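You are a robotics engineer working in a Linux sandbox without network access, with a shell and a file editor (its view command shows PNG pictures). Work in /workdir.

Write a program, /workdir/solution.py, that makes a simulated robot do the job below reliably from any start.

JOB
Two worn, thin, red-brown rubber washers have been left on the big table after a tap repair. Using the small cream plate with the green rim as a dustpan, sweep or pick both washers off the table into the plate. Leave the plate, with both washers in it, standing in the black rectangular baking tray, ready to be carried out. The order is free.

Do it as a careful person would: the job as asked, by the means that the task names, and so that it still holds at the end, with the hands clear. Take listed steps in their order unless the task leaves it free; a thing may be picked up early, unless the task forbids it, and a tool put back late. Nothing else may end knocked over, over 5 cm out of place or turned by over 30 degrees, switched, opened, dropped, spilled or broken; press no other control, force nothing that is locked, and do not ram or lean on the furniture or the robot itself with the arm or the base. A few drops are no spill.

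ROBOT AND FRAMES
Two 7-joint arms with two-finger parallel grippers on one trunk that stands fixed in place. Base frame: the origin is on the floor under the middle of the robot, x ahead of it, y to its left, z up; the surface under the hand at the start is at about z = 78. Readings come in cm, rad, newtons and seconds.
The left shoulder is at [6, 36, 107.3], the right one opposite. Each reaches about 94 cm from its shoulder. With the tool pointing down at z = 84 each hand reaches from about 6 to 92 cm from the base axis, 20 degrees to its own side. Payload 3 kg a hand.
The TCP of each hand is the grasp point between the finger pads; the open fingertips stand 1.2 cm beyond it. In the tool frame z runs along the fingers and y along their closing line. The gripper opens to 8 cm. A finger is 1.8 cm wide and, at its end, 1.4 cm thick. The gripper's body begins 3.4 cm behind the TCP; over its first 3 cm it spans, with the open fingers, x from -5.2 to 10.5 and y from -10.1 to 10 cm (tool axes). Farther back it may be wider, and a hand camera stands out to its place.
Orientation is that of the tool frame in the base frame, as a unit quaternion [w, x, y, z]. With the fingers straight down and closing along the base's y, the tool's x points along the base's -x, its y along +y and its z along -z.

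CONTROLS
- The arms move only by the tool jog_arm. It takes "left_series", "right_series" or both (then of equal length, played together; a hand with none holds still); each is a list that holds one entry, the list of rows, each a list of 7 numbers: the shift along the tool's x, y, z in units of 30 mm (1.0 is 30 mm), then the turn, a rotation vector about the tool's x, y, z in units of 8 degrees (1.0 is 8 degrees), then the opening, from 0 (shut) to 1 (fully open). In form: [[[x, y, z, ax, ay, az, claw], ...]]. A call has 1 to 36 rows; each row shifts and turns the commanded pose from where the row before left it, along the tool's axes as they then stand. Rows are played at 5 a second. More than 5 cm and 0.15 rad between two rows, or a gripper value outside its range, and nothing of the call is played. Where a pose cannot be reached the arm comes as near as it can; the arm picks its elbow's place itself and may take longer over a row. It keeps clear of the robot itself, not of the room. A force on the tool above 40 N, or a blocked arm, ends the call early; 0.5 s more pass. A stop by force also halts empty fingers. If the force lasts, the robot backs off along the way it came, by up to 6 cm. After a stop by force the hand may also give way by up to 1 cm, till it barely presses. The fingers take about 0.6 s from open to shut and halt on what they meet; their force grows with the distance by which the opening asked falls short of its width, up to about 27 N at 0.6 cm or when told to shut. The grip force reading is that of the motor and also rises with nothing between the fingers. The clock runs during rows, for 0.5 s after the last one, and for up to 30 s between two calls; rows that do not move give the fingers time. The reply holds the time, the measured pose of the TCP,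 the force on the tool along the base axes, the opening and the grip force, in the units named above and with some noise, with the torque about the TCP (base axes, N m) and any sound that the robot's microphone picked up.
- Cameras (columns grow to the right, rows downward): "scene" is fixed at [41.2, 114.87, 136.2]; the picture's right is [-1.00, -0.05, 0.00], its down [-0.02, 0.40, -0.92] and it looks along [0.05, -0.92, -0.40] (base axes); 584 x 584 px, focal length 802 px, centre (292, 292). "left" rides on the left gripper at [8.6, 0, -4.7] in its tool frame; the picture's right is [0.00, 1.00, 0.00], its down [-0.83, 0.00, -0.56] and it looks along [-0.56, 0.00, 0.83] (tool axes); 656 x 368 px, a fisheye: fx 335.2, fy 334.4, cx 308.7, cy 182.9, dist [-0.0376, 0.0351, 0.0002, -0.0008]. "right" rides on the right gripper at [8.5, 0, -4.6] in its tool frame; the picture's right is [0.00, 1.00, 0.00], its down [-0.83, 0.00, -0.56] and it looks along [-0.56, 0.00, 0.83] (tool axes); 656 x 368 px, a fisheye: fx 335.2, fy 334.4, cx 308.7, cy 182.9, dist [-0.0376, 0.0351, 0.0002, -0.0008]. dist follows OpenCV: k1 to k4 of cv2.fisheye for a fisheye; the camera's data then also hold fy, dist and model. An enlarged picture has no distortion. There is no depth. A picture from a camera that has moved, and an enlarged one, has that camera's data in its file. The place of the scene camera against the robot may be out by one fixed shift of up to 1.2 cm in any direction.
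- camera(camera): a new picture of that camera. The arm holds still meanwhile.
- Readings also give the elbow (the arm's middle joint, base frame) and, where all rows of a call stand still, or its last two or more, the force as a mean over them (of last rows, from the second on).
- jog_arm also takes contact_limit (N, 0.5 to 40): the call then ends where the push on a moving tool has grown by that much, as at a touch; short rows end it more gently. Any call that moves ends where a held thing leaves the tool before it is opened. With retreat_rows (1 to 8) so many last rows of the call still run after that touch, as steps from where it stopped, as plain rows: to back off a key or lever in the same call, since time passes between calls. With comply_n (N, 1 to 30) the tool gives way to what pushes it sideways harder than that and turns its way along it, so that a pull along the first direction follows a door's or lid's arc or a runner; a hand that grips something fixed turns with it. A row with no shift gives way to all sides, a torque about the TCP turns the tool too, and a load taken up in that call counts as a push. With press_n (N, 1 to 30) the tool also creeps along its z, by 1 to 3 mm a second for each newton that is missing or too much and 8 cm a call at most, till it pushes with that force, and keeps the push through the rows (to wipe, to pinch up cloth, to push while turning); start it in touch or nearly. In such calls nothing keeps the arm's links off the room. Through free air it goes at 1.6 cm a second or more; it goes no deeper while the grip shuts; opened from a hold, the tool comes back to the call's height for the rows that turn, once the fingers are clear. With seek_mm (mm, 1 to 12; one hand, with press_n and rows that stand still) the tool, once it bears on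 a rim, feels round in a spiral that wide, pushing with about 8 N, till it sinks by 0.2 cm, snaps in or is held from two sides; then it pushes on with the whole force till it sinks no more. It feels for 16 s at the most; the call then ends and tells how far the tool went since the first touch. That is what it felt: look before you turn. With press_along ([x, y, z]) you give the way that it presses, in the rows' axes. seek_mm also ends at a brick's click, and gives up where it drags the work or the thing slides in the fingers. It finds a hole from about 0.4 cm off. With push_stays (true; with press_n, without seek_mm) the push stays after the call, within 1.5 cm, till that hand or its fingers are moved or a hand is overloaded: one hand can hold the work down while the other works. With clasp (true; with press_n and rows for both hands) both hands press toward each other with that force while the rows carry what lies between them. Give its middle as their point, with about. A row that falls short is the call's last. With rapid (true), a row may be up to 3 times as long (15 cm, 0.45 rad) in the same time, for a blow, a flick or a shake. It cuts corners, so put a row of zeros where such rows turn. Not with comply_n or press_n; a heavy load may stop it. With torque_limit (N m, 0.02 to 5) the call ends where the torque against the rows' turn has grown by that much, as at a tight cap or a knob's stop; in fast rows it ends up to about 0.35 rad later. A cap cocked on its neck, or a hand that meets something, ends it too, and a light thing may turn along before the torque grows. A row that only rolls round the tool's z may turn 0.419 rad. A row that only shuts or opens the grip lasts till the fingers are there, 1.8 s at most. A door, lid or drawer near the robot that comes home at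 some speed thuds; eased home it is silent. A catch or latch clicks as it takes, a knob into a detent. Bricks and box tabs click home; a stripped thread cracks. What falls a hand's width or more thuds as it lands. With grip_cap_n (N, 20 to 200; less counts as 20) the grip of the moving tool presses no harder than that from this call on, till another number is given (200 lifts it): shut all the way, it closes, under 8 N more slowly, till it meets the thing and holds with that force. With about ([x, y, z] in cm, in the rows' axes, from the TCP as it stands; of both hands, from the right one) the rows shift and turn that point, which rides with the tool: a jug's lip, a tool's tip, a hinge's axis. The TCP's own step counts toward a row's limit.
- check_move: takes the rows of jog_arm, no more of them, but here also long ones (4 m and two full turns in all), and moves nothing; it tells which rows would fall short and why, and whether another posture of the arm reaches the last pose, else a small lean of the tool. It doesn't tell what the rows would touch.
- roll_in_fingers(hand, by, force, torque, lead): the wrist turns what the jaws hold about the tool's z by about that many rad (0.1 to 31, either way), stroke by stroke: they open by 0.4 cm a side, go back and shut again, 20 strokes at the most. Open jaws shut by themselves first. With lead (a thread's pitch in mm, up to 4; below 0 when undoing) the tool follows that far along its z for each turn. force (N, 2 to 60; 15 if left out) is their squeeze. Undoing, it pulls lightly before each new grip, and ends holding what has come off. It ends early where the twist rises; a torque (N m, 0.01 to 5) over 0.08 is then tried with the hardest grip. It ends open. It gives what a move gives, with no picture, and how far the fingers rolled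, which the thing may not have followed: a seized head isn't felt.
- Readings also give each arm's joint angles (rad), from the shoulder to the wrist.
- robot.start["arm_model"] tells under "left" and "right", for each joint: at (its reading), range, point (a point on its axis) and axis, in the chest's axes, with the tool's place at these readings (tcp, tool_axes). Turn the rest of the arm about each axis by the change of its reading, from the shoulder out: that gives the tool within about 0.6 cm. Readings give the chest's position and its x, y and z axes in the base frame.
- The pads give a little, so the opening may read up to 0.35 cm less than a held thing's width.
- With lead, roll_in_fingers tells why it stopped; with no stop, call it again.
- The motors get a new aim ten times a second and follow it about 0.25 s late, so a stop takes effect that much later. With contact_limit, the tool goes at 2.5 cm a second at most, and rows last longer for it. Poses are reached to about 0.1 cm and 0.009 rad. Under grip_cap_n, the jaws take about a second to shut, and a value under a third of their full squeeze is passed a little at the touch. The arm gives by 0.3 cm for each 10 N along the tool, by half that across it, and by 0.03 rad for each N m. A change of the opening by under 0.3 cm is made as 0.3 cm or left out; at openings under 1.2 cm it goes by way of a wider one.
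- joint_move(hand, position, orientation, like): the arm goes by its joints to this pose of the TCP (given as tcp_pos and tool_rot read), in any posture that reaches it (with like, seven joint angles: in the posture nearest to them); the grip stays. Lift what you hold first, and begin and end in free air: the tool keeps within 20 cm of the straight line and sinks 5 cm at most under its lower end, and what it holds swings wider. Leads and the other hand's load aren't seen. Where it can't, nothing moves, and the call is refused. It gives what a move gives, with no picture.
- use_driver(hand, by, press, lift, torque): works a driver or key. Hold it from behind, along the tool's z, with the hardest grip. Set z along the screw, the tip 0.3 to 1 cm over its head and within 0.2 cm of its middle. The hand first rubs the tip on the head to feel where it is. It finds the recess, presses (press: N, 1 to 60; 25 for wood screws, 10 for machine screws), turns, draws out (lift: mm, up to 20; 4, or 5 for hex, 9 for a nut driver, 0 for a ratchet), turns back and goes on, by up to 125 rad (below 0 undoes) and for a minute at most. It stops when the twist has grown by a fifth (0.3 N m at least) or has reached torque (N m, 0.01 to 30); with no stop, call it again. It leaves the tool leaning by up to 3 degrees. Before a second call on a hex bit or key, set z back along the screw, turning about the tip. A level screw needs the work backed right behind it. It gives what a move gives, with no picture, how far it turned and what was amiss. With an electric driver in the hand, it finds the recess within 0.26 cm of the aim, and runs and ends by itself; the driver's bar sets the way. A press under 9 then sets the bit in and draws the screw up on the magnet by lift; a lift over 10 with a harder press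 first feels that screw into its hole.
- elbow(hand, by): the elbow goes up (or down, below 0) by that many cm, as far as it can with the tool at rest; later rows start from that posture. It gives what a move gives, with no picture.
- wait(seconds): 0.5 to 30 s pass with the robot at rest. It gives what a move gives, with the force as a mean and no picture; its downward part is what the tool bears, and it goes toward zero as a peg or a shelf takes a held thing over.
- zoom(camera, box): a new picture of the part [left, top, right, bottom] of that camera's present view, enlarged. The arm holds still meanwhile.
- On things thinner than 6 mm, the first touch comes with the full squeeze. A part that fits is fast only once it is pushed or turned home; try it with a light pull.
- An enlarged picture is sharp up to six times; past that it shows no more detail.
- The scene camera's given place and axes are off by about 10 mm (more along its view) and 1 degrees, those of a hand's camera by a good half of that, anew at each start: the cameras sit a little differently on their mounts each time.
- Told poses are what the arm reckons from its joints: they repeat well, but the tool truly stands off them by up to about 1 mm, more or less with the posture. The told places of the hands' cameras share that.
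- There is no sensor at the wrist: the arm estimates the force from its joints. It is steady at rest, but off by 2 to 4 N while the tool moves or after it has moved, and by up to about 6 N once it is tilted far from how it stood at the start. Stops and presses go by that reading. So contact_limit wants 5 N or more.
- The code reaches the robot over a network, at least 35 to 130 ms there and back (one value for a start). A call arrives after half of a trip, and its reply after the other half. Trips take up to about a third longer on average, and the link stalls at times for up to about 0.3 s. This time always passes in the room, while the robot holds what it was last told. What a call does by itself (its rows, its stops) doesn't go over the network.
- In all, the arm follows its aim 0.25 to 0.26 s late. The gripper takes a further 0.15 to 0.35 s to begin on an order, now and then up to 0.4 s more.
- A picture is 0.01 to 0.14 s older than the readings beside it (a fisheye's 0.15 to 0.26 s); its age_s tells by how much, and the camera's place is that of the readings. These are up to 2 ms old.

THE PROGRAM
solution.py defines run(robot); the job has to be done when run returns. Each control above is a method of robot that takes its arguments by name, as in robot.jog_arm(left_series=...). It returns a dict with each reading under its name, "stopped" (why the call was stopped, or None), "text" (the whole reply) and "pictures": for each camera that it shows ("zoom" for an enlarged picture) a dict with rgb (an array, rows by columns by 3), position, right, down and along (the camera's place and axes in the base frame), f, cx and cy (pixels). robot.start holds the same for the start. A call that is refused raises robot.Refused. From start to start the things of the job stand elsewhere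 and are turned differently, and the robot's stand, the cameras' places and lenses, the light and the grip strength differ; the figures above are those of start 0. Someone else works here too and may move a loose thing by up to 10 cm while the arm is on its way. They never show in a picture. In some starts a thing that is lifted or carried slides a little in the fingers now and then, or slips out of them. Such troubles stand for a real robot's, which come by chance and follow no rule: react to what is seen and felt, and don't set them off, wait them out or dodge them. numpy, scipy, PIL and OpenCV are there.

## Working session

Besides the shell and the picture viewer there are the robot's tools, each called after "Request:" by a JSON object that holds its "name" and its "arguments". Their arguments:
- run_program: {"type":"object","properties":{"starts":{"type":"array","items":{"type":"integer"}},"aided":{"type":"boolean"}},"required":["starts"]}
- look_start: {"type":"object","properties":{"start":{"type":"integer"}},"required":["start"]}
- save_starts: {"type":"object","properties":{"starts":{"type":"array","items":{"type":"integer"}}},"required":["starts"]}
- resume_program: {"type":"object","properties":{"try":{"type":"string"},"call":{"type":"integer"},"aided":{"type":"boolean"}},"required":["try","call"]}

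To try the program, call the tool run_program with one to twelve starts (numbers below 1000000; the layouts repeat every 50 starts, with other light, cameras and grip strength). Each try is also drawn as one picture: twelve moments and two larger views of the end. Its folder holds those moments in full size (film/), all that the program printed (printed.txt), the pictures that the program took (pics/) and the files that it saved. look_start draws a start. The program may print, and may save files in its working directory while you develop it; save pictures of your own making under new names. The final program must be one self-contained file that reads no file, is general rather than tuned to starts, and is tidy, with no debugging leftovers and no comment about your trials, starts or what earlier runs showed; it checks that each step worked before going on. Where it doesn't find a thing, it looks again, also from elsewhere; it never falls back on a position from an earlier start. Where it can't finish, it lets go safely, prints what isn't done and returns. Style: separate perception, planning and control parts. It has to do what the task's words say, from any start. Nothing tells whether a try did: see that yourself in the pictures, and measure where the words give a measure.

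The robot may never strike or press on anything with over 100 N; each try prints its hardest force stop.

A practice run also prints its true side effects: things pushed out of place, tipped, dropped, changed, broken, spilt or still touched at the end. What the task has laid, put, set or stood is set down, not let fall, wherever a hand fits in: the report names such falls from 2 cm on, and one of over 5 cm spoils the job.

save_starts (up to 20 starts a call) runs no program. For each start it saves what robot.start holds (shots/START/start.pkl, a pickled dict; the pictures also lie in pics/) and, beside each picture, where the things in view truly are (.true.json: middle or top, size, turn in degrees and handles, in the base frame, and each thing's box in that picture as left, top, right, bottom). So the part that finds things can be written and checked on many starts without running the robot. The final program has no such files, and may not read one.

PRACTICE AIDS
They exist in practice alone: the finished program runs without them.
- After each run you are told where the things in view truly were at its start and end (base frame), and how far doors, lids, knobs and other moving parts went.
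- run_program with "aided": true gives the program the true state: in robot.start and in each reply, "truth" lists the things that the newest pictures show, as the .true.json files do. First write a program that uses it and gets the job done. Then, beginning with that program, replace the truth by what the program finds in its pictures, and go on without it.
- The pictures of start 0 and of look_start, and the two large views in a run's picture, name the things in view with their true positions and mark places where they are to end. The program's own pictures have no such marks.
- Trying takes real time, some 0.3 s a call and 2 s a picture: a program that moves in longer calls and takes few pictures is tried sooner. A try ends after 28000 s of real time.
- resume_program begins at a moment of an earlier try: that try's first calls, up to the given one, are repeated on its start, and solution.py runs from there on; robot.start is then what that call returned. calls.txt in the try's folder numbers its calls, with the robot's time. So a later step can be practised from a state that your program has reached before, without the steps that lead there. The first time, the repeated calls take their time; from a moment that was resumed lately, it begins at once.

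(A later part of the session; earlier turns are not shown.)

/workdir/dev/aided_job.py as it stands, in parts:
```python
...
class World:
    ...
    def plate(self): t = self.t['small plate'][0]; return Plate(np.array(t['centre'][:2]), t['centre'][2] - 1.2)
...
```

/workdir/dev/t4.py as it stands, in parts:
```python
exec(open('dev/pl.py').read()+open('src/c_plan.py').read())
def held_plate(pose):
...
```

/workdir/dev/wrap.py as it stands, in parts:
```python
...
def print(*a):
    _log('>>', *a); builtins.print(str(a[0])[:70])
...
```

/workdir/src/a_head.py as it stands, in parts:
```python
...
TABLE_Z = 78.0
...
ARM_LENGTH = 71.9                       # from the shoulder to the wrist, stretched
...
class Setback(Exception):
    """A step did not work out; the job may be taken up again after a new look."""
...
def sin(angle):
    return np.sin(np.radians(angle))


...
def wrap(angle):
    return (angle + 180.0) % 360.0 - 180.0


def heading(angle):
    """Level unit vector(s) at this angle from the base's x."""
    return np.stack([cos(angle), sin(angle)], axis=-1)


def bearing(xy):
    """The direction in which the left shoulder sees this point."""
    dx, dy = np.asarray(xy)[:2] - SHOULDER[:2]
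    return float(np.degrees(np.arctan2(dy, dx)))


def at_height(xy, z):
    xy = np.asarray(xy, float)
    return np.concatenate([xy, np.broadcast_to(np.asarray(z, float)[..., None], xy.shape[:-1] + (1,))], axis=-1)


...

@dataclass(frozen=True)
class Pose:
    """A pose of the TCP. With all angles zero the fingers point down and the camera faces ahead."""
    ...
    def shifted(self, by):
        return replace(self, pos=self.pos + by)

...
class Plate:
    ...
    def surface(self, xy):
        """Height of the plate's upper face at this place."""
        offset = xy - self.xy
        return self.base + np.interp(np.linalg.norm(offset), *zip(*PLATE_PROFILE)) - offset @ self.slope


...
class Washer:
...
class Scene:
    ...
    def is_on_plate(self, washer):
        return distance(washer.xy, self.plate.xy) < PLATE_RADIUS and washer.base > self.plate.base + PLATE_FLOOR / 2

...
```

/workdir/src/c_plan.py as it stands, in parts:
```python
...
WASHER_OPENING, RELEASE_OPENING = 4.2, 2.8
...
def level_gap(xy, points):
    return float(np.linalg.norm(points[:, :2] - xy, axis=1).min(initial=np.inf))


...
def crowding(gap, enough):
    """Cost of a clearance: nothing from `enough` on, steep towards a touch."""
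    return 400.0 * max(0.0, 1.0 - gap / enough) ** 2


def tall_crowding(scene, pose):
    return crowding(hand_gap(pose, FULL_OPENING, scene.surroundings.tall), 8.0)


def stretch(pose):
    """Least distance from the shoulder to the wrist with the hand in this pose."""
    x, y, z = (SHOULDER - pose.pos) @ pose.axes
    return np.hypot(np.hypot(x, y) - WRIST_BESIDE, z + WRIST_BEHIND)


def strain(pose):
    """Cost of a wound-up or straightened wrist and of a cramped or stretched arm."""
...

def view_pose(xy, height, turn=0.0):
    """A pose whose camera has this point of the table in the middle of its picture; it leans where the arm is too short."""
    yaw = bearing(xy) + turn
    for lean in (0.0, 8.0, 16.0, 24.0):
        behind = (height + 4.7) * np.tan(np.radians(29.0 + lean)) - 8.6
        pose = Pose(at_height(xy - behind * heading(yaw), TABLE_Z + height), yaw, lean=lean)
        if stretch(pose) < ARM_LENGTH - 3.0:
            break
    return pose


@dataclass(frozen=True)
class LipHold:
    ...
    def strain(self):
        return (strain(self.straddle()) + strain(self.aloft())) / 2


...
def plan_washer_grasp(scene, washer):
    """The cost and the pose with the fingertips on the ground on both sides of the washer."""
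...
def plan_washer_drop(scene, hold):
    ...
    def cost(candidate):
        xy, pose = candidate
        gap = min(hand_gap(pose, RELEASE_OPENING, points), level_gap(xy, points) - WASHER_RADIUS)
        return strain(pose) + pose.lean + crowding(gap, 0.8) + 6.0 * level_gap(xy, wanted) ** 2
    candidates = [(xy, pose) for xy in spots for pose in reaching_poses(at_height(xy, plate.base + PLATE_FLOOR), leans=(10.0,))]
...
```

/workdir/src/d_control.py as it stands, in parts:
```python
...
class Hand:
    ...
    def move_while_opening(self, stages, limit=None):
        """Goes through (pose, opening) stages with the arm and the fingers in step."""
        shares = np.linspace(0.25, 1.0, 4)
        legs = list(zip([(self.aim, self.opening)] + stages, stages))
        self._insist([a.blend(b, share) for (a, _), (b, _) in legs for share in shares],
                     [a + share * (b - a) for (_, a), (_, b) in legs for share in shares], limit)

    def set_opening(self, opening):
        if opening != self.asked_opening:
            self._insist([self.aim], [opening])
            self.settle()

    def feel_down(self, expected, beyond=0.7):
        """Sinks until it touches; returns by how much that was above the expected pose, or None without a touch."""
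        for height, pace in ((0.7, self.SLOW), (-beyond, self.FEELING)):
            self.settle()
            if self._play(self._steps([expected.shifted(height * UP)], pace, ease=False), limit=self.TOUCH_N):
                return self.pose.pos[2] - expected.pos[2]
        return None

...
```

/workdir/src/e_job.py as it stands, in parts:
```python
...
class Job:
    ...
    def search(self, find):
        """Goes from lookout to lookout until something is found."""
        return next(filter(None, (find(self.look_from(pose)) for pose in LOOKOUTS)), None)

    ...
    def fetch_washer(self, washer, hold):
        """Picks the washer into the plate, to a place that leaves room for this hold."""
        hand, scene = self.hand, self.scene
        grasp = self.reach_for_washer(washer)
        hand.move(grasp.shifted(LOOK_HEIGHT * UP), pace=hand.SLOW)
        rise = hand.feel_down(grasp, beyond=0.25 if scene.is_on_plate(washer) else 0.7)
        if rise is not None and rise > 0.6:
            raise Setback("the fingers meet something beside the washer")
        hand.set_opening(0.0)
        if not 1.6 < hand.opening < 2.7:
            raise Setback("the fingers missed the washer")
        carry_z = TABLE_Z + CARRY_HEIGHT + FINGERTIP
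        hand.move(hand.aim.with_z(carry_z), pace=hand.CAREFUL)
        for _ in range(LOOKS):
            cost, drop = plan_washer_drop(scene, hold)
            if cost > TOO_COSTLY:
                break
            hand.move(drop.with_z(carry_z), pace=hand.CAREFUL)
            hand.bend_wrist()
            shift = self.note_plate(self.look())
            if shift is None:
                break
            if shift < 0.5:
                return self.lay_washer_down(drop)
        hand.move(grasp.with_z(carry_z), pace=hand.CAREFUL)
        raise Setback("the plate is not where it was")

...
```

```bash
cd /workdir; rm -rf src_017; cp -r src src_017; python - <<'E'
import re
def sub(f,a,b):
    s=open(f).read(); assert s.count(a)==1,(f,a,s.count(a)); open(f,'w').write(s.replace(a,b))
s=open('src/c_plan.py').read()
i=s.index('def view_pose'); j=s.index('@dataclass(frozen=True)\nclass LipHold')
s=s[:i]+'''def view_pose(xy, height, turn=0.0):
    """A pose, fingers down, whose camera looks at this point of the table from the shoulder's side of it."""
    ahead = bearing(xy)
    spot = xy - (0.55 * (height + 4.7) - 8.6) * heading(ahead + turn) - 4.0 * abs(sin(turn)) * heading(ahead)
    pose = Pose(at_height(spot, TABLE_Z + height), ahead + turn)
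    while stretch(pose) > ARM_LENGTH - 3.0:
        pose = pose.shifted(at_height(-heading(bearing(pose.pos)), 0.0))
    return pose


'''+s[j:]
open('src/c_plan.py','w').write(s)
sub('src/c_plan.py',"return strain(pose) + pose.lean + crowding(gap, 0.8) + 6.0 * level_gap(xy, wanted) ** 2",
"return strain(pose) + pose.lean + crowding(gap, 0.8) + tall_crowding(scene, pose) + 6.0 * level_gap(xy, wanted) ** 2")
sub('src/d_control.py',"shares = np.linspace(0.25, 1.0, 4)\n        legs","shares = np.linspace(0.0, 1.0, 7)[1:]\n        legs")
sub('src/e_job.py','''        rise = hand.feel_down(grasp, beyond=0.25 if scene.is_on_plate(washer) else 0.7)
        if rise is not None and rise > 0.6:
            raise Setback("the fingers meet something beside the washer")
''','''        is_on_rim = scene.is_on_plate(washer)
        rise = hand.feel_down(grasp, beyond=0.25 if is_on_rim else 0.7)
        if rise is not None and rise > 0.6:
            raise Setback("the fingers meet something beside the washer")
        if is_on_rim:   # It curves up on both sides, so the fingers get lower close to the washer.
            hand.set_opening(RELEASE_OPENING)
            hand.feel_down(grasp, beyond=0.25)
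''')
E
cat > build.sh <<'E'
cd /workdir; cat src/a_head.py src/b_perception.py src/c_plan.py src/d_control.py src/e_job.py > solution.py
[ "$1" = dev ] && cat dev/wrap.py >> solution.py
[ -n "$2" ] && cat dev/hack_$2.py >> solution.py
python -c "import solution" 2>&1 | tail -3; rm -f log.txt
E
cat > dev/hack_rim.py <<'E'

# ---- hack: the first two washers taken off the table are laid on the rim
_drop = plan_washer_drop
_state = dict(n=0, now=None)
_fetch = Job.fetch_washer
def _fetch2(self, washer, hold):
    _state['now'] = None
    if not self.scene.is_on_plate(washer) and _state['n'] < 2:
        rng = np.random.default_rng(int(self.robot.start['left_tcp_pos'][0] * 100) + _state['n'])
        _state['n'] += 1
        _state['now'] = (rng.uniform(6.8, 8.8), rng.uniform(0, 360))
        print(f"hack rim r={_state['now'][0]:.1f} a={_state['now'][1]:.0f}")
    try: _fetch(self, washer, hold)
    finally: _state['now'] = None
Job.fetch_washer = _fetch2
def plan_washer_drop(scene, hold):
    if _state['now'] is None: return _drop(scene, hold)
    r, a = _state['now']
    xy = scene.plate.xy + r * heading(a)
    return 0.0, plan_washer_grasp(scene, Washer(xy, scene.plate.surface(xy)))[1]
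E
sh build.sh dev rim; python - <<'E'
import solution as s, numpy as np
for xy in [(57,-26),(37,-22),(33,21),(45,-31),(85,15),(38,60)]:
    xy=np.array(xy,float)
    print(xy,[ (np.round(s.view_pose(xy,h,t).pos[:2]-xy).tolist()) for t,h in ((40,24),(-20,21),(-80,20),(0,24),(0,36),(-40,36))])
E
```

```text
[ 57. -26.] [[-9.0, 3.0], [-3.0, 6.0], [1.0, 7.0], [-5.0, 6.0], [-9.0, 11.0], [-1.0, 16.0]]
[ 37. -22.] [[-8.0, 5.0], [-1.0, 7.0], [2.0, 7.0], [-3.0, 6.0], [-6.0, 12.0], [2.0, 16.0]]
[33. 21.] [[-9.0, -0.0], [-5.0, 5.0], [-2.0, 7.0], [-6.0, 3.0], [-12.0, 7.0], [-7.0, 14.0]]
[ 45. -31.] [[-8.0, 5.0], [-2.0, 7.0], [2.0, 7.0], [-4.0, 6.0], [-7.0, 12.0], [1.0, 16.0]]
[85. 15.] [[-9.0, -2.0], [-6.0, 4.0], [-4.0, 6.0], [-7.0, 2.0], [-13.0, 4.0], [-10.0, 12.0]]
[38. 60.] [[-4.0, -9.0], [-6.0, -2.0], [-7.0, 1.0], [-6.0, -4.0], [-11.0, -8.0], [-16.0, -1.0]]
```

Request:
{"name": "run_program", "arguments": {"starts": [1,2,3,12,13,14], "aided": true}}

```text
start 1: the program ran to its end; ended at 275 s after 167 calls; force stops 0; side effects: none; picture: runs/018_start1/film.png
truly, at the start (base frame, cm): tap washer middle [67.8, 3.9, 78.1], turned -120.0 degrees; small plate middle [48.9, -21.7, 79.2], turned 176.0 degrees; tap washer middle [54.5, -2.6, 78.1], turned -39.0 degrees; baking tray middle [81.1, 13.6, 79.2], turned 136.0 degrees; cork middle [72.8, -9.1, 79.2], turned 45.0 degrees; empty carboy middle [79.5, -40.0, 103.0], turned 103.0 degrees; disc player plug middle [92.3, 42.1, 81.2], turned 45.0 degrees
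truly, at the end (base frame, cm): tap washer middle [86.9, 11.9, 79.8], turned -1.0 degrees; small plate middle [81.0, 13.6, 79.6], turned -179.0 degrees; tap washer middle [84.8, 9.1, 79.7], turned -8.0 degrees; baking tray middle [81.1, 13.6, 79.2], turned 136.0 degrees; cork middle [72.8, -9.1, 79.2], turned 45.0 degrees; disc player plug middle [92.3, 42.1, 81.2], turned 45.0 degrees
hack rim r=7.1 a=303
hack rim r=7.5 a=338
Done: the plate stands in the tray with both washers in it.

start 2: the program ran to its end; ended at 660 s after 370 calls; force stops 1, the hardest at 40 N; side effects: none; picture: runs/018_start2/film.png
truly, at the start (base frame, cm): tap washer middle [62.2, 8.6, 78.1], turned -32.0 degrees; small plate middle [52.2, -19.8, 79.2], turned -54.0 degrees; tap washer middle [47.0, 2.7, 78.1], turned 149.0 degrees; baking tray middle [82.4, 15.8, 79.2], turned 126.0 degrees; empty carboy middle [76.0, -43.5, 103.0], turned 103.0 degrees; cork middle [69.2, -12.7, 79.2], turned 45.0 degrees; disc player plug middle [88.8, 38.5, 81.2], turned 45.0 degrees; glass stopper middle [89.5, -36.1, 84.7], turned 45.0 degrees
truly, at the end (base frame, cm): tap washer middle [84.0, 21.5, 79.0], turned -30.0 degrees; small plate middle [79.6, 19.9, 79.6], turned -48.0 degrees; tap washer middle [82.6, 23.4, 79.0], turned 144.0 degrees; baking tray middle [82.4, 15.8, 79.2], turned 126.0 degrees; disc player plug middle [88.8, 38.5, 81.2], turned 45.0 degrees; disc player cord middle [97.5, 47.3, 89.5]; cork middle [70.7, -11.7, 79.2], turned 44.0 degrees
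hack rim r=7.0 a=179
hack rim r=7.7 a=148
Setback: the plate is not where it was.
Setback: the finger did not get under the plate's lip.
Setback: the plate has slid in the fingers.
Setback: the plate has slid in the fingers.
Setback: the finger did not get under the plate's lip.
Done: the plate stands in the tray with both washers in it.

start 3: the program ran to its end; ended at 284 s after 177 calls; force stops 0; side effects: none; picture: runs/018_start3/film.png
truly, at the start (base frame, cm): tap washer middle [59.1, 3.5, 78.1], turned -56.0 degrees; small plate middle [37.5, -18.9, 79.2], turned -28.0 degrees; tap washer middle [47.2, 13.4, 78.1], turned -137.0 degrees; baking tray middle [81.2, 12.6, 79.2], turned -122.0 degrees; cork middle [65.7, -9.1, 79.2], turned 45.0 degrees; empty carboy middle [72.4, -40.0, 103.0], turned 103.0 degrees; glass stopper middle [86.0, -32.5, 84.7], turned 45.0 degrees; disc player plug middle [85.2, 42.1, 81.2], turned 45.0 degrees; toy drone middle [94.3, -27.1, 79.5], turned 49.0 degrees
truly, at the end (base frame, cm): tap washer middle [87.0, 12.2, 79.8], turned 80.0 degrees; small plate middle [81.0, 13.3, 79.6], turned 7.0 degrees; tap washer middle [85.3, 9.2, 79.7], turned -136.0 degrees; baking tray middle [81.2, 12.6, 79.2], turned -122.0 degrees; cork middle [65.7, -9.1, 79.2], turned 45.0 degrees; disc player plug middle [85.2, 42.1, 81.2], turned 45.0 degrees; wrapped sweet middle [102.3, -4.7, 80.8], turned -97.0 degrees; wrapped sweet middle [106.3, 1.8, 80.8], turned -147.0 degrees; wrapped sweet middle [103.9, -1.2, 79.2], turned -122.0 degrees; wrapped sweet middle [106.4, -3.1, 82.4], turned -143.0 degrees; disc player cord middle [94.0, 50.9, 89.5]; wrapped sweet middle [107.0, -2.7, 80.8],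 turned -125.0 degrees; wrapped sweet middle [103.1, -8.5, 79.2], turned -73.0 degrees; wrapped sweet middle [107.4, -2.1, 79.2], turned -134.0 degrees; wrapped sweet middle [110.1, 2.7, 79.2], turned -172.0 degrees
hack rim r=6.9 a=268
hack rim r=7.2 a=289
Done: the plate stands in the tray with both washers in it.

start 12: the program ran to its end; ended at 546 s after 326 calls; force stops 0; side effects: none; picture: runs/018_start12/film.png
truly, at the start (base frame, cm): tap washer middle [57.2, 7.6, 78.1], turned 173.0 degrees; small plate middle [38.5, -10.8, 79.2], turned 144.0 degrees; tap washer middle [58.4, -1.7, 78.1], turned -10.0 degrees; baking tray middle [78.6, 16.5, 79.2], turned 52.0 degrees; empty carboy middle [72.4, -40.0, 103.0], turned 103.0 degrees; cork middle [65.7, -9.1, 79.2], turned 45.0 degrees; disc player plug middle [85.2, 42.1, 81.2], turned 45.0 degrees; glass stopper middle [86.0, -32.5, 84.7], turned 45.0 degrees; toy drone middle [94.3, -27.1, 79.5], turned 49.0 degrees
truly, at the end (base frame, cm): tap washer middle [82.7, 16.9, 79.0], turned -109.0 degrees; small plate middle [78.1, 16.5, 79.6], turned 151.0 degrees; tap washer middle [81.2, 19.9, 79.0], turned 54.0 degrees; baking tray middle [78.6, 16.5, 79.2], turned 52.0 degrees; disc player plug middle [85.2, 42.1, 81.2], turned 45.0 degrees; cork middle [65.7, -9.1, 79.2], turned 45.0 degrees; disc player cord middle [94.0, 50.9, 89.5]; wrapped sweet middle [102.3, -4.7, 80.8], turned -97.0 degrees; wrapped sweet middle [106.3, 1.8, 80.8], turned -147.0 degrees; wrapped sweet middle [103.9, -1.2, 79.2], turned -122.0 degrees
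hack rim r=7.4 a=165
Setback: the plate is not where it was.
hack rim r=7.5 a=51
Setback: the plate is not where it was.
Setback: stopped in row 14 (left hand): the held thing left the tool; 
Setback: the finger did not get under the plate's lip.
Setback: stopped in row 24 (left hand): the held thing left the tool; 
Done: the plate stands in the tray with both washers in it.

start 13: the program ran to its end; ended at 401 s after 244 calls; force stops 0; side effects: none; picture: runs/018_start13/film.png
truly, at the start (base frame, cm): tap washer middle [69.4, -4.4, 78.1], turned -31.0 degrees; small plate middle [36.2, -15.7, 79.2], turned 35.0 degrees; tap washer middle [55.2, 0.6, 78.1], turned 87.0 degrees; baking tray middle [77.9, 14.2, 79.2], turned 141.0 degrees; empty carboy middle [76.0, -43.5, 103.0], turned 103.0 degrees; cork middle [69.2, -12.7, 79.2], turned 45.0 degrees; glass stopper middle [89.5, -36.1, 84.7], turned 45.0 degrees
truly, at the end (base frame, cm): tap washer middle [80.3, 13.8, 79.0], turned 23.0 degrees; small plate middle [78.2, 14.0, 79.6], turned 125.0 degrees; tap washer middle [74.3, 15.9, 79.0], turned 137.0 degrees; baking tray middle [77.9, 14.2, 79.2], turned 141.0 degrees; disc player plug middle [88.8, 38.5, 81.2], turned 45.0 degrees; cork middle [69.2, -12.7, 79.2], turned 45.0 degrees; disc player cord middle [97.5, 47.3, 89.5]
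hack rim r=6.9 a=69
hack rim r=7.6 a=234
Setback: the plate is not where it was.
Setback: stopped in row 6 (left hand): the held thing left the tool; t
Done: the plate stands in the tray with both washers in it.

start 14: the program ran to its end; ended at 340 s after 209 calls; force stops 0; side effects: none; picture: runs/018_start14/film.png
truly, at the start (base frame, cm): tap washer middle [55.0, 7.5, 78.1], turned -12.0 degrees; small plate middle [35.8, -18.7, 79.2], turned 71.0 degrees; tap washer middle [45.7, 11.4, 78.1], turned -117.0 degrees; baking tray middle [82.0, 12.1, 79.2], turned 51.0 degrees; empty carboy middle [72.4, -40.0, 103.0], turned 103.0 degrees; cork middle [65.7, -9.1, 79.2], turned 45.0 degrees; carboy cap middle [72.8, -41.7, 127.0], turned 45.0 degrees; glass stopper middle [86.0, -32.5, 84.7], turned 45.0 degrees; disc player plug middle [85.2, 42.1, 81.2], turned 45.0 degrees
truly, at the end (base frame, cm): tap washer middle [82.9, 10.3, 79.0], turned 11.0 degrees; small plate middle [81.6, 12.1, 79.6], turned 125.0 degrees; tap washer middle [85.6, 14.4, 79.0], turned -19.0 degrees; baking tray middle [82.0, 12.1, 79.2], turned 51.0 degrees; cork middle [65.7, -9.1, 79.2], turned 45.0 degrees; disc player plug middle [85.2, 42.1, 81.2], turned 45.0 degrees; wrapped sweet middle [102.3, -4.7, 80.8], turned -97.0 degrees; wrapped sweet middle [106.3, 1.8, 80.8], turned -147.0 degrees; wrapped sweet middle [103.9, -1.2, 79.2], turned -122.0 degrees; wrapped sweet middle [106.4, -3.1, 82.4], turned -143.0 degrees; wrapped sweet middle [107.0, -2.7, 80.8], turned -125.0 degrees; disc player cord middle [94.0, 50.9, 89.5]; wrapped sweet middle [103.1, -8.5, 79.2], turned -73.0 degrees; wrapped sweet middle [107.4, -2.1, 79.2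], turned -134.0 degrees; wrapped sweet middle [110.1, 2.7, 79.2], turned -172.0 degrees
hack rim r=7.6 a=51
Setback: the plate is not where it was.
hack rim r=7.4 a=341
Done: the plate stands in the tray with both washers in it.
```

```bash
cd /workdir; python dev/brief.py 018
```

```text
018_start1 hack rim r=7.1 a=303; hack rim r=7.5 a=338; Done: the plate stands in the tray with both was
018_start2 hack rim r=7.0 a=179; hack rim r=7.7 a=148; SB:the plate is not where it was.; !169:lay_washer_down:the force on the tool passed its; SB:the finger did not get under the plate's lip.; SB:the plate has slid in the fingers.; SB:the plate has slid in the fingers.; SB:the finger did not get under the plate's lip.; 321:cork moved 1.2 in move_plate; Done: the plate stands in the tray with both was
018_start3 hack rim r=6.9 a=268; hack rim r=7.2 a=289; Done: the plate stands in the tray with both was
018_start12 hack rim r=7.4 a=165; SB:the plate is not where it was.; hack rim r=7.5 a=51; SB:the plate is not where it was.; !117:fetch_washer:the held thing left the tool; th; SB:r14 the held thing left the tool; the command; SB:the finger did not get under the plate's lip.; !247:hook_plate:the held thing left the tool; th; SB:r24 the held thing left the tool; the command; Done: the plate stands in the tray with both was
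018_start13 hack rim r=6.9 a=69; hack rim r=7.6 a=234; SB:the plate is not where it was.; !124:fetch_washer:the held thing left the tool; th; SB:r6 the held thing left the tool; the commande; Done: the plate stands in the tray with both was
018_start14 hack rim r=7.6 a=51; SB:the plate is not where it was.; hack rim r=7.4 a=341; Done: the plate stands in the tray with both was
```

```bash
cd /workdir; grep -v "look_from\|look/keep" runs/018_start2/log.txt | sed 's/do_next_part\///; s/ q\[[^]]*\]//; s/stopped in row//; s/(left hand): the force on the tool changed.*//' | cut -c1-190 | awk 'NR>40' | grep -n "hook\|carry\|put_plate\|>>\|move_plate\|reach_for_plate\|feel_way\|drag" | cut -d: -f2- | head -120
```

```text
182 reach_for_plate/<genexpr>/can_follow t307 p[47.7, -14.4, 102.0] w7.99 F[1, 2, 1]  !!  | every row is in reach
183 reach_for_plate/travel/set_opening t309 p[47.7, -14.4, 102.0] w6.5 F[1, 2, 1]  
185 reach_for_plate/travel/move t312 p[46.3, -23.2, 93.0] w6.5 F[0, 2, 0]  
186 reach_for_plate/travel/move t314 p[46.2, -23.3, 82.9] w6.5 F[1, 2, 2]  
189 move_plate/hook_plate/move t317 p[46.2, -23.3, 82.9] w6.5 F[1, 2, 2]  
191 move_plate/hook_plate/feel_down t320 p[46.2, -23.3, 80.3] w6.5 F[0, 0, 2]  
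193 move_plate/hook_plate/feel_down t324 p[46.2, -23.3, 79.6] w6.48 F[0, 0, 2]  !!  13 
194 move_plate/hook_plate/move t326 p[47.3, -22.7, 79.6] w6.59 F[-5, -1, 6] washer(54.0,-20.2,78.6)/0 washer(52.3,-17.8,78.6)/0 
195 move_plate/hook_plate/move_while_opening t332 p[46.4, -23.2, 79.8] w3.4 F[-1, 1, 1] plate(52.9,-19.3,79.2)/0 washer(54.6,-19.7,78.7)/0 washer(52.9,-17.2,78.7)/0 
196 move_plate/hook_plate/set_opening t333 p[46.4, -23.2, 79.8] w3.37 F[-2, 0, 1]  
198 move_plate/hook_plate/move_while_opening t338 p[46.2, -23.3, 80.0] w6.51 F[-2, 0, 1] washer(54.6,-19.7,78.6)/0 washer(52.9,-17.2,78.6)/0 
>> Setback: the finger did not get under the plate's lip.
208 reach_for_plate/<genexpr>/can_follow t355 p[47.6, -14.4, 102.0] w7.99 F[0, 2, 2]  !!  | every row is in reach
209 reach_for_plate/travel/set_opening t357 p[47.6, -14.4, 102.0] w6.5 F[0, 2, 2]  
211 reach_for_plate/travel/move t360 p[46.8, -22.8, 92.9] w6.5 F[0, 1, 3]  
212 reach_for_plate/travel/move t363 p[46.8, -22.8, 82.8] w6.5 F[-1, 0, 2]  
215 move_plate/hook_plate/move t365 p[46.8, -22.8, 82.8] w6.5 F[-1, 0, 2]  
217 move_plate/hook_plate/feel_down t368 p[46.9, -22.9, 80.3] w6.5 F[-1, 0, 1]  
219 move_plate/hook_plate/feel_down t372 p[46.8, -22.9, 79.6] w6.5 F[-1, 2, 1]  !!  12 
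220 move_plate/hook_plate/move t374 p[48.2, -22.1, 79.6] w6.57 F[-4, 1, 4] plate(53.1,-19.2,79.2)/0 washer(54.8,-19.6,78.7)/0 washer(53.1,-17.1,78.7)/0 
221 move_plate/hook_plate/move_while_opening t380 p[47.1, -22.8, 79.9] w2.95 F[1, 2, 2] plate(53.4,-18.9,79.3)/1 washer(55.1,-19.2,78.8)/1 washer(53.4,-16.8,78.7)/1 
222 move_plate/hook_plate/set_opening t386 p[47.3, -22.8, 80.3] w2.42 F[2, 1, 7] plate(53.3,-19.0,79.5)/4 washer(55.1,-19.3,78.9)/4 washer(53.3,-16.9,78.9)/4 
224 move_plate/move t393 p[48.3, -22.1, 83.1] w0.48 F[-2, 1, 0] plate(53.5,-18.7,80.9)/19 washer(55.2,-19.0,79.9)/19 washer(53.4,-16.7,79.9)/19 
225 move_plate/carry_plate/feel_way t395 p[48.2, -22.0, 86.6] w0.48 F[0, 0, -2] plate(53.4,-18.6,84.3)/20 washer(55.1,-19.0,83.3)/20 washer(53.3,-16.6,83.4)/20 
228 move_plate/carry_plate/feel_way t399 p[49.4, -18.0, 86.7] w0.43 F[-2, 0, -2] plate(54.7,-14.8,84.7)/18 washer(56.4,-15.2,83.7)/18 washer(54.6,-12.7,83.8)/18 
231 move_plate/carry_plate/feel_way t402 p[50.6, -14.0, 86.8] w0.55 F[-4, -3, 1] plate(56.1,-11.1,82.3)/32 washer(59.8,-10.4,79.4)/32 washer(58.5,-8.2,79.5)/32 
234 move_plate/carry_plate/feel_way t404 p[50.6, -14.0, 86.8] w0.55 F[-4, -3, 1]  
235 move_plate/put_plate_down/move t408 p[50.3, -14.2, 82.6] w1.15 F[-2, -2, 6] plate(56.6,-10.9,80.4)/13 washer(60.9,-9.8,78.8)/13 washer(59.7,-7.8,78.8)/13 
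236 move_plate/put_plate_down/move_while_opening t414 p[49.2, -14.8, 80.0] w6.54 F[0, 3, 1] plate(56.1,-11.1,79.2)/0 washer(60.7,-9.9,78.6)/0 washer(59.5,-7.9,78.6)/0 
238 move_plate/put_plate_down/move t419 p[49.2, -14.8, 84.0] w6.54 F[-1, 1, 2]  
>> Setback: the plate has slid in the fingers.
248 reach_for_plate/<genexpr>/can_follow t435 p[50.2, -6.8, 102.0] w7.99 F[-1, 2, 2]  !!  | every row is in reach
249 reach_for_plate/travel/set_opening t437 p[50.2, -6.8, 102.0] w6.5 F[-1, 2, 2]  
251 reach_for_plate/travel/move t441 p[49.2, -10.8, 93.0] w6.5 F[-1, 0, 2]  
252 reach_for_plate/travel/move t443 p[49.2, -10.8, 82.8] w6.5 F[-1, 1, 3]  
255 move_plate/hook_plate/move t446 p[49.2, -10.8, 82.8] w6.5 F[-1, 1, 3]  
257 move_plate/hook_plate/feel_down t449 p[49.2, -10.8, 80.3] w6.5 F[0, 1, 2]  
259 move_plate/hook_plate/feel_down t453 p[49.2, -10.8, 79.6] w6.5 F[1, 1, 4]  !!  12 
260 move_plate/hook_plate/move t455 p[50.5, -10.9, 79.6] w6.62 F[-8, 1, 7] plate(56.2,-11.1,79.2)/0 washer(60.8,-9.9,78.7)/0 washer(59.5,-7.9,78.7)/0 
261 move_plate/hook_plate/move_while_opening t461 p[49.4, -10.7, 79.9] w3.07 F[-1, 1, 1] plate(56.8,-11.2,79.3)/2 washer(61.3,-10.1,78.7)/2 washer(60.2,-8.1,78.7)/2 
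262 move_plate/hook_plate/set_opening t466 p[49.5, -10.8, 80.3] w2.51 F[0, 0, 6] plate(56.6,-11.3,79.5)/4 washer(61.1,-10.2,78.7)/4 washer(60.0,-8.1,78.8)/4 
264 move_plate/move t474 p[50.7, -10.8, 83.2] w0.52 F[-1, -1, 0] plate(56.9,-11.3,80.9)/19 washer(61.0,-10.3,78.9)/19 washer(60.0,-8.2,79.3)/19 
265 move_plate/carry_plate/feel_way t476 p[50.8, -10.8, 86.9] w0.56 F[-2, -1, 0] plate(57.0,-11.2,82.3)/32 washer(60.6,-10.2,79.5)/32 washer(59.7,-8.1,80.1)/32 
268 move_plate/carry_plate/feel_way t478 p[50.7, -10.8, 86.8] w0.56 F[-2, -2, 1]  
269 move_plate/put_plate_down/move t481 p[50.2, -10.8, 82.6] w1.2 F[0, -1, 5] plate(57.4,-11.3,80.4)/13 washer(61.7,-10.4,78.8)/13 washer(60.7,-8.3,79.1)/13 
270 move_plate/put_plate_down/move_while_opening t488 p[49.0, -10.8, 80.0] w6.47 F[1, 0, 1] plate(56.9,-11.3,79.2)/0 washer(61.6,-10.4,78.6)/0 washer(60.5,-8.3,78.6)/0 
272 move_plate/put_plate_down/move t493 p[49.0, -10.7, 83.9] w6.47 F[-1, 1, 0]  
>> Setback: the plate has slid in the fingers.
282 reach_for_plate/<genexpr>/can_follow t508 p[50.6, -6.2, 102.0] w7.97 F[-1, 2, 3]  !!  | every row is in reach
283 reach_for_plate/travel/set_opening t510 p[50.6, -6.2, 102.0] w6.47 F[-1, 2, 3]  
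285 reach_for_plate/travel/move t514 p[49.9, -10.9, 93.0] w6.47 F[-1, 2, 1]  
286 reach_for_plate/travel/move t517 p[49.9, -10.9, 82.8] w6.47 F[0, 1, 0]  
289 move_plate/hook_plate/move t519 p[49.9, -10.9, 82.8] w6.47 F[0, 1, 0]  
291 move_plate/hook_plate/feel_down t522 p[49.9, -11.0, 80.3] w6.47 F[-1, 1, 1]  
293 move_plate/hook_plate/feel_down t526 p[49.9, -11.0, 79.6] w6.47 F[-1, 0, 1]  !!  12 
294 move_plate/hook_plate/move t528 p[51.4, -11.0, 79.6] w6.57 F[-6, 1, 3] plate(57.0,-11.3,79.2)/0 washer(61.7,-10.5,78.7)/0 washer(60.6,-8.3,78.7)/0 
295 move_plate/hook_plate/move_while_opening t534 p[50.2, -11.0, 79.9] w3.36 F[0, 2, -1] plate(57.7,-11.5,79.2)/0 washer(62.4,-10.7,78.7)/0 washer(61.4,-8.6,78.7)/0 cork(69.8,-12.5,79.2)/90 
296 move_plate/hook_plate/set_opening t536 p[50.2, -11.0, 79.9] w3.35 F[0, 2, -1] plate(57.8,-11.5,79.2)/1 washer(62.4,-10.8,78.7)/1 washer(61.4,-8.6,78.7)/1 
298 move_plate/hook_plate/move_while_opening t540 p[50.0, -10.9, 80.0] w6.54 F[0, 1, 1] plate(57.8,-11.5,79.2)/0 washer(62.4,-10.8,78.6)/0 washer(61.4,-8.6,78.6)/0 
>> Setback: the finger did not get under the plate's lip.
308 reach_for_plate/<genexpr>/can_follow t556 p[51.6, -6.4, 102.0] w7.99 F[-1, 1, 1]  !!  | every row is in reach
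309 reach_for_plate/travel/set_opening t558 p[51.6, -6.4, 102.0] w6.5 F[-2, 0, 1]  
311 reach_for_plate/travel/move t561 p[54.0, -17.4, 93.0] w6.5 F[1, 1, 2]  
312 reach_for_plate/travel/move t564 p[54.0, -17.4, 82.8] w6.5 F[-2, 1, 2]  
315 move_plate/hook_plate/move t566 p[54.0, -17.3, 82.8] w6.5 F[-2, 1, 2]  
317 move_plate/hook_plate/feel_down t569 p[54.0, -17.4, 80.4] w6.5 F[0, 2, 1]  
319 move_plate/hook_plate/feel_down t573 p[54.0, -17.4, 79.6] w6.5 F[0, 1, 1]  !!  12 
320 move_plate/hook_plate/move t575 p[54.7, -16.2, 79.6] w6.59 F[-4, -2, 5] plate(57.9,-11.3,79.2)/0 washer(62.5,-10.6,78.7)/0 washer(61.5,-8.4,78.7)/0 
321 move_plate/hook_plate/move_while_opening t581 p[54.1, -17.2, 79.9] w3.07 F[0, 2, 2] plate(58.1,-10.9,79.3)/1 washer(62.7,-10.2,78.7)/1 washer(61.7,-8.0,78.7)/1 cork(70.7,-11.7,79.2)/90 
322 move_plate/hook_plate/set_opening t587 p[54.2, -17.2, 80.3] w2.53 F[0, 3, 8] plate(58.1,-11.1,79.5)/4 washer(62.7,-10.3,78.8)/4 washer(61.6,-8.2,78.7)/4 
324 move_plate/move t594 p[54.8, -16.0, 83.2] w0.57 F[-3, 0, 2] plate(58.2,-10.8,80.9)/19 washer(62.7,-10.3,79.3)/19 washer(61.6,-8.2,78.9)/19 
325 move_plate/carry_plate/feel_way t596 p[54.8, -16.1, 86.7] w0.56 F[-2, 0, -2] plate(58.2,-10.9,84.3)/20 washer(62.7,-10.4,82.7)/20 washer(61.6,-8.3,82.3)/20 
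328 move_plate/carry_plate/feel_way t600 p[56.1, -12.4, 86.7] w0.56 F[-3, -1, -2] plate(59.4,-7.1,84.3)/20 washer(63.8,-6.5,82.7)/20 washer(62.7,-4.5,82.3)/20 
331 move_plate/carry_plate/feel_way t603 p[57.5, -8.7, 86.7] w0.56 F[-2, 0, -1] plate(60.7,-3.3,84.4)/20 washer(65.1,-2.7,82.8)/20 washer(64.0,-0.6,82.4)/20 
334 move_plate/carry_plate/feel_way t607 p[58.9, -5.1, 86.8] w0.57 F[-1, 0, 0] plate(62.1,0.3,84.4)/20 washer(66.5,1.0,82.8)/20 washer(65.3,3.0,82.4)/20 
337 move_plate/carry_plate/feel_way t610 p[60.8, -1.6, 86.8] w0.57 F[-2, 1, -2] plate(63.8,3.8,84.4)/20 washer(68.2,4.6,82.8)/20 washer(66.9,6.6,82.4)/20 
340 move_plate/carry_plate/feel_way t614 p[62.9, 1.5, 86.8] w0.57 F[-3, 2, 0] plate(65.8,7.0,84.4)/20 washer(70.2,7.9,82.8)/20 washer(69.0,9.8,82.4)/20 
343 move_plate/carry_plate/feel_way t617 p[65.3, 4.4, 86.8] w0.57 F[-2, 1, -1] plate(68.1,10.0,84.4)/20 washer(72.5,10.9,82.8)/20 washer(71.2,12.9,82.4)/20 
346 move_plate/carry_plate/feel_way t621 p[68.0, 7.2, 86.8] w0.57 F[-1, 1, 0] plate(70.7,12.8,84.4)/20 washer(75.1,13.8,82.8)/20 washer(73.8,15.7,82.4)/20 
349 move_plate/carry_plate/feel_way t624 p[71.0, 9.8, 86.9] w0.57 F[-3, 2, -1] plate(73.7,15.4,84.5)/20 washer(78.0,16.5,82.9)/20 washer(76.7,18.4,82.5)/20 
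352 move_plate/carry_plate/feel_way t628 p[74.2, 12.3, 86.9] w0.57 F[-2, 1, -1] plate(76.7,18.0,84.5)/20 washer(81.1,19.1,82.9)/20 washer(79.7,21.0,82.5)/20 
355 move_plate/carry_plate/feel_way t632 p[77.4, 14.6, 86.9] w0.57 F[-4, 3, -2] plate(79.8,20.4,84.5)/20 washer(84.1,21.6,82.9)/20 washer(82.7,23.4,82.5)/20 
358 move_plate/put_plate_down/move t636 p[77.2, 14.2, 83.0] w0.67 F[-1, 4, 5] plate(79.6,20.1,81.1)/17 washer(84.0,21.4,79.6)/17 washer(82.6,23.3,79.3)/17 
359 move_plate/put_plate_down/move_while_opening t643 p[76.7, 13.2, 80.6] w6.52 F[0, 1, 2] plate(79.6,19.9,79.6)/0 washer(84.0,21.5,79.0)/0 washer(82.6,23.4,79.0)/0 
361 move_plate/put_plate_down/move t647 p[76.7, 13.1, 84.6] w6.52 F[0, 1, 0]  
>> Done: the plate stands in the tray with both washers in it.
```

```bash
cd /workdir; cat > dev/hooks.py <<'E'
import sys,re,glob,numpy as np
for run in sys.argv[1:]:
  for r in sorted(glob.glob(f'runs/{run}_*'),key=lambda r:int(r.split('start')[1])):
    try: L=open(r+'/log.txt').read().split('\n')
    except: continue
    pl=None; cur=None
    for l in L:
        t=l.split()
        if len(t)<3 or not t[0].isdigit(): continue
        m=re.search(r'plate\(([-\d.]+),([-\d.]+),([-\d.]+)\)/(\d+)',l)
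        if m: pl=np.array(list(map(float,m.groups())))
        p=np.array(eval(re.search(r'p(\[[^]]*\])',l)[1])); w=float(re.search(r' w([-\d.]+)',l)[1]); F=eval(re.search(r'F(\[[^]]*\])',l)[1])
        who=t[1]
        if 'hook_plate/feel_down' in who: cur=dict(pl=pl.copy(),p=p,s=f"{r[5:]:12s} n{t[0]} r0={np.linalg.norm(p[:2]-pl[:2]):.2f} z={p[2]-pl[2]+1.2:.1f}",k=0)
        elif cur and ('hook_plate' in who or who.endswith('move_plate/move')):
            u=(cur['pl'][:2]-cur['p'][:2]); u/=np.linalg.norm(u)
            cur['s']+=f" | {who.split('/')[-1][:6]} d{(pl[:2]-cur['pl'][:2])@u:.1f}/{pl[3]:.0f} w{w:.2f} F{np.hypot(*F[:2]):.0f},{F[2]}"
        elif cur and 'settle' not in who and 'hook' not in who:
            print(cur['s']); cur=None
E
python dev/hooks.py 015 017 018
```

```text
017_start0   n109 r0=7.09 z=1.6 | move d0.1/0 w6.54 F6,5 | move_w d0.6/2 w3.01 F1,1 | set_op d0.5/4 w2.52 F2,5 | move d0.8/19 w0.56 F0,-4
017_start0   n143 r0=7.02 z=1.6 | move d0.0/0 w6.54 F6,4 | move_w d0.3/2 w3.04 F1,1 | set_op d0.3/4 w2.42 F1,4 | settle d0.3/4 w2.42 F1,4 | move d0.7/19 w0.49 F1,-3
017_start4   n181 r0=6.77 z=1.6 | move d0.1/0 w6.67 F6,6 | move_w d0.7/2 w3.02 F1,2 | set_op d0.7/3 w2.70 F1,6 | move d0.9/19 w0.55 F2,-2
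017_start5   n109 r0=7.13 z=1.6 | move d0.2/0 w6.57 F5,4 | move_w d0.4/2 w3.10 F1,2 | set_op d0.4/3 w2.64 F2,5 | move d0.6/19 w0.57 F2,-1
017_start6   n109 r0=7.10 z=1.6 | move d0.2/0 w6.56 F9,8 | move_w d0.6/2 w3.07 F2,2 | set_op d0.6/4 w2.53 F1,7 | move d0.9/19 w0.54 F1,-1
017_start7   n109 r0=6.69 z=1.6 | move d0.2/0 w6.61 F9,10 | move_w d0.7/1 w2.98 F2,0 | set_op d0.7/3 w2.45 F4,4 | move d1.0/20 w0.47 F2,0
017_start8   n111 r0=6.90 z=1.6 | move d0.1/0 w6.59 F9,5 | move_w d0.5/2 w2.96 F2,1 | set_op d0.5/4 w2.41 F5,6 | move d0.8/19 w0.55 F3,0
017_start9   n109 r0=7.07 z=1.6 | move d0.0/0 w6.53 F6,5 | move_w d0.0/3 w3.10 F1,3 | set_op d0.1/4 w2.23 F2,11 | move d0.6/20 w0.47 F1,-1
017_start10  n133 r0=7.15 z=1.6 | move d0.0/0 w6.54 F8,5 | move_w d0.3/1 w2.96 F1,0 | set_op d0.4/4 w2.24 F2,8 | move d0.5/20 w0.47 F3,-1
017_start11  n109 r0=7.07 z=1.8 | move d0.1/0 w6.54 F6,3 | move_w d0.6/2 w2.94 F1,-1 | set_op d0.4/4 w2.40 F0,6 | move d0.9/19 w0.48 F1,-2
017_start21  n145 r0=7.03 z=1.6 | move d0.0/0 w6.63 F9,8 | move_w d0.5/2 w3.07 F3,2 | set_op d0.5/3 w2.74 F2,5 | move d0.8/20 w0.56 F4,0
017_start21  n185 r0=7.10 z=1.6 | move d0.2/0 w6.57 F6,4 | move_w d0.6/2 w3.04 F3,2 | set_op d0.5/3 w2.71 F4,4 | move d0.7/19 w0.53 F0,-1
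017_start23  n113 r0=6.97 z=1.6 | move d0.0/0 w6.59 F8,2 | move_w d0.6/2 w3.02 F1,-2 | set_op d0.5/3 w2.46 F1,4 | move d0.8/20 w0.49 F2,-1
017_start24  n113 r0=7.11 z=1.6 | move d0.1/0 w6.56 F4,3 | move_w d0.6/2 w3.04 F1,0 | set_op d0.4/3 w2.56 F2,4 | move d0.6/20 w0.52 F0,-2
018_start1   n110 r0=7.05 z=1.6 | move d0.0/0 w6.51 F8,6 | move_w d0.5/1 w2.91 F1,0 | set_op d0.4/4 w2.26 F3,6 | move d0.6/20 w0.47 F1,1
018_start2   n193 r0=6.95 z=1.6 | move d0.0/0 w6.59 F5,6 | move_w d0.9/0 w3.40 F1,1 | set_op d0.9/0 w3.37 F2,1 | move_w d0.9/0 w6.51 F2,1
018_start2   n219 r0=7.08 z=1.6 | move d0.2/0 w6.57 F4,4 | move_w d0.6/1 w2.95 F2,2 | set_op d0.5/4 w2.42 F2,7 | move d0.8/19 w0.48 F2,0
018_start2   n259 r0=6.91 z=1.6 | move d0.1/0 w6.62 F8,7 | move_w d0.7/2 w3.07 F1,1 | set_op d0.5/4 w2.51 F0,6 | move d0.8/19 w0.52 F1,0
018_start2   n293 r0=7.01 z=1.6 | move d0.1/0 w6.57 F6,3 | move_w d0.8/0 w3.36 F2,-1 | set_op d0.9/1 w3.35 F2,-1 | move_w d0.9/0 w6.54 F1,1
018_start2   n319 r0=7.02 z=1.6 | move d0.2/0 w6.59 F4,5 | move_w d0.7/1 w3.07 F2,2 | set_op d0.5/4 w2.53 F3,8 | move d0.8/19 w0.57 F3,2
018_start3   n114 r0=7.02 z=1.6 | move d0.1/0 w6.62 F6,6 | move_w d0.5/2 w3.05 F1,2 | set_op d0.5/4 w2.51 F1,7 | move d0.7/19 w0.51 F1,-3
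018_start12  n219 r0=7.02 z=1.6 | move d0.0/0 w6.58 F7,4 | move_w d0.7/0 w3.43 F2,0 | set_op d0.7/0 w3.40 F1,-1 | move_w d0.7/0 w6.51 F3,2
018_start12  n245 r0=7.24 z=1.6 | move d0.1/0 w6.58 F7,4 | move_w d0.3/2 w2.88 F3,1 | move_w d0.2/0 w6.49 F2,-1
018_start12  n269 r0=7.02 z=1.6 | move d0.3/0 w6.53 F6,6 | move_w d0.6/2 w2.99 F4,1 | set_op d0.4/3 w2.48 F5,6 | move d0.7/20 w0.48 F4,-1
018_start13  n184 r0=6.74 z=1.6 | move d0.3/0 w6.58 F6,4 | move_w d0.6/2 w3.08 F1,1 | set_op d0.7/4 w2.33 F3,7 | move d0.8/20 w0.48 F0,-2
018_start14  n146 r0=6.80 z=1.6 | move d0.2/0 w6.56 F5,5 | move_w d0.6/2 w3.04 F1,1 | set_op d0.6/4 w2.56 F2,6 | move d0.8/19 w0.56 F1,1
```

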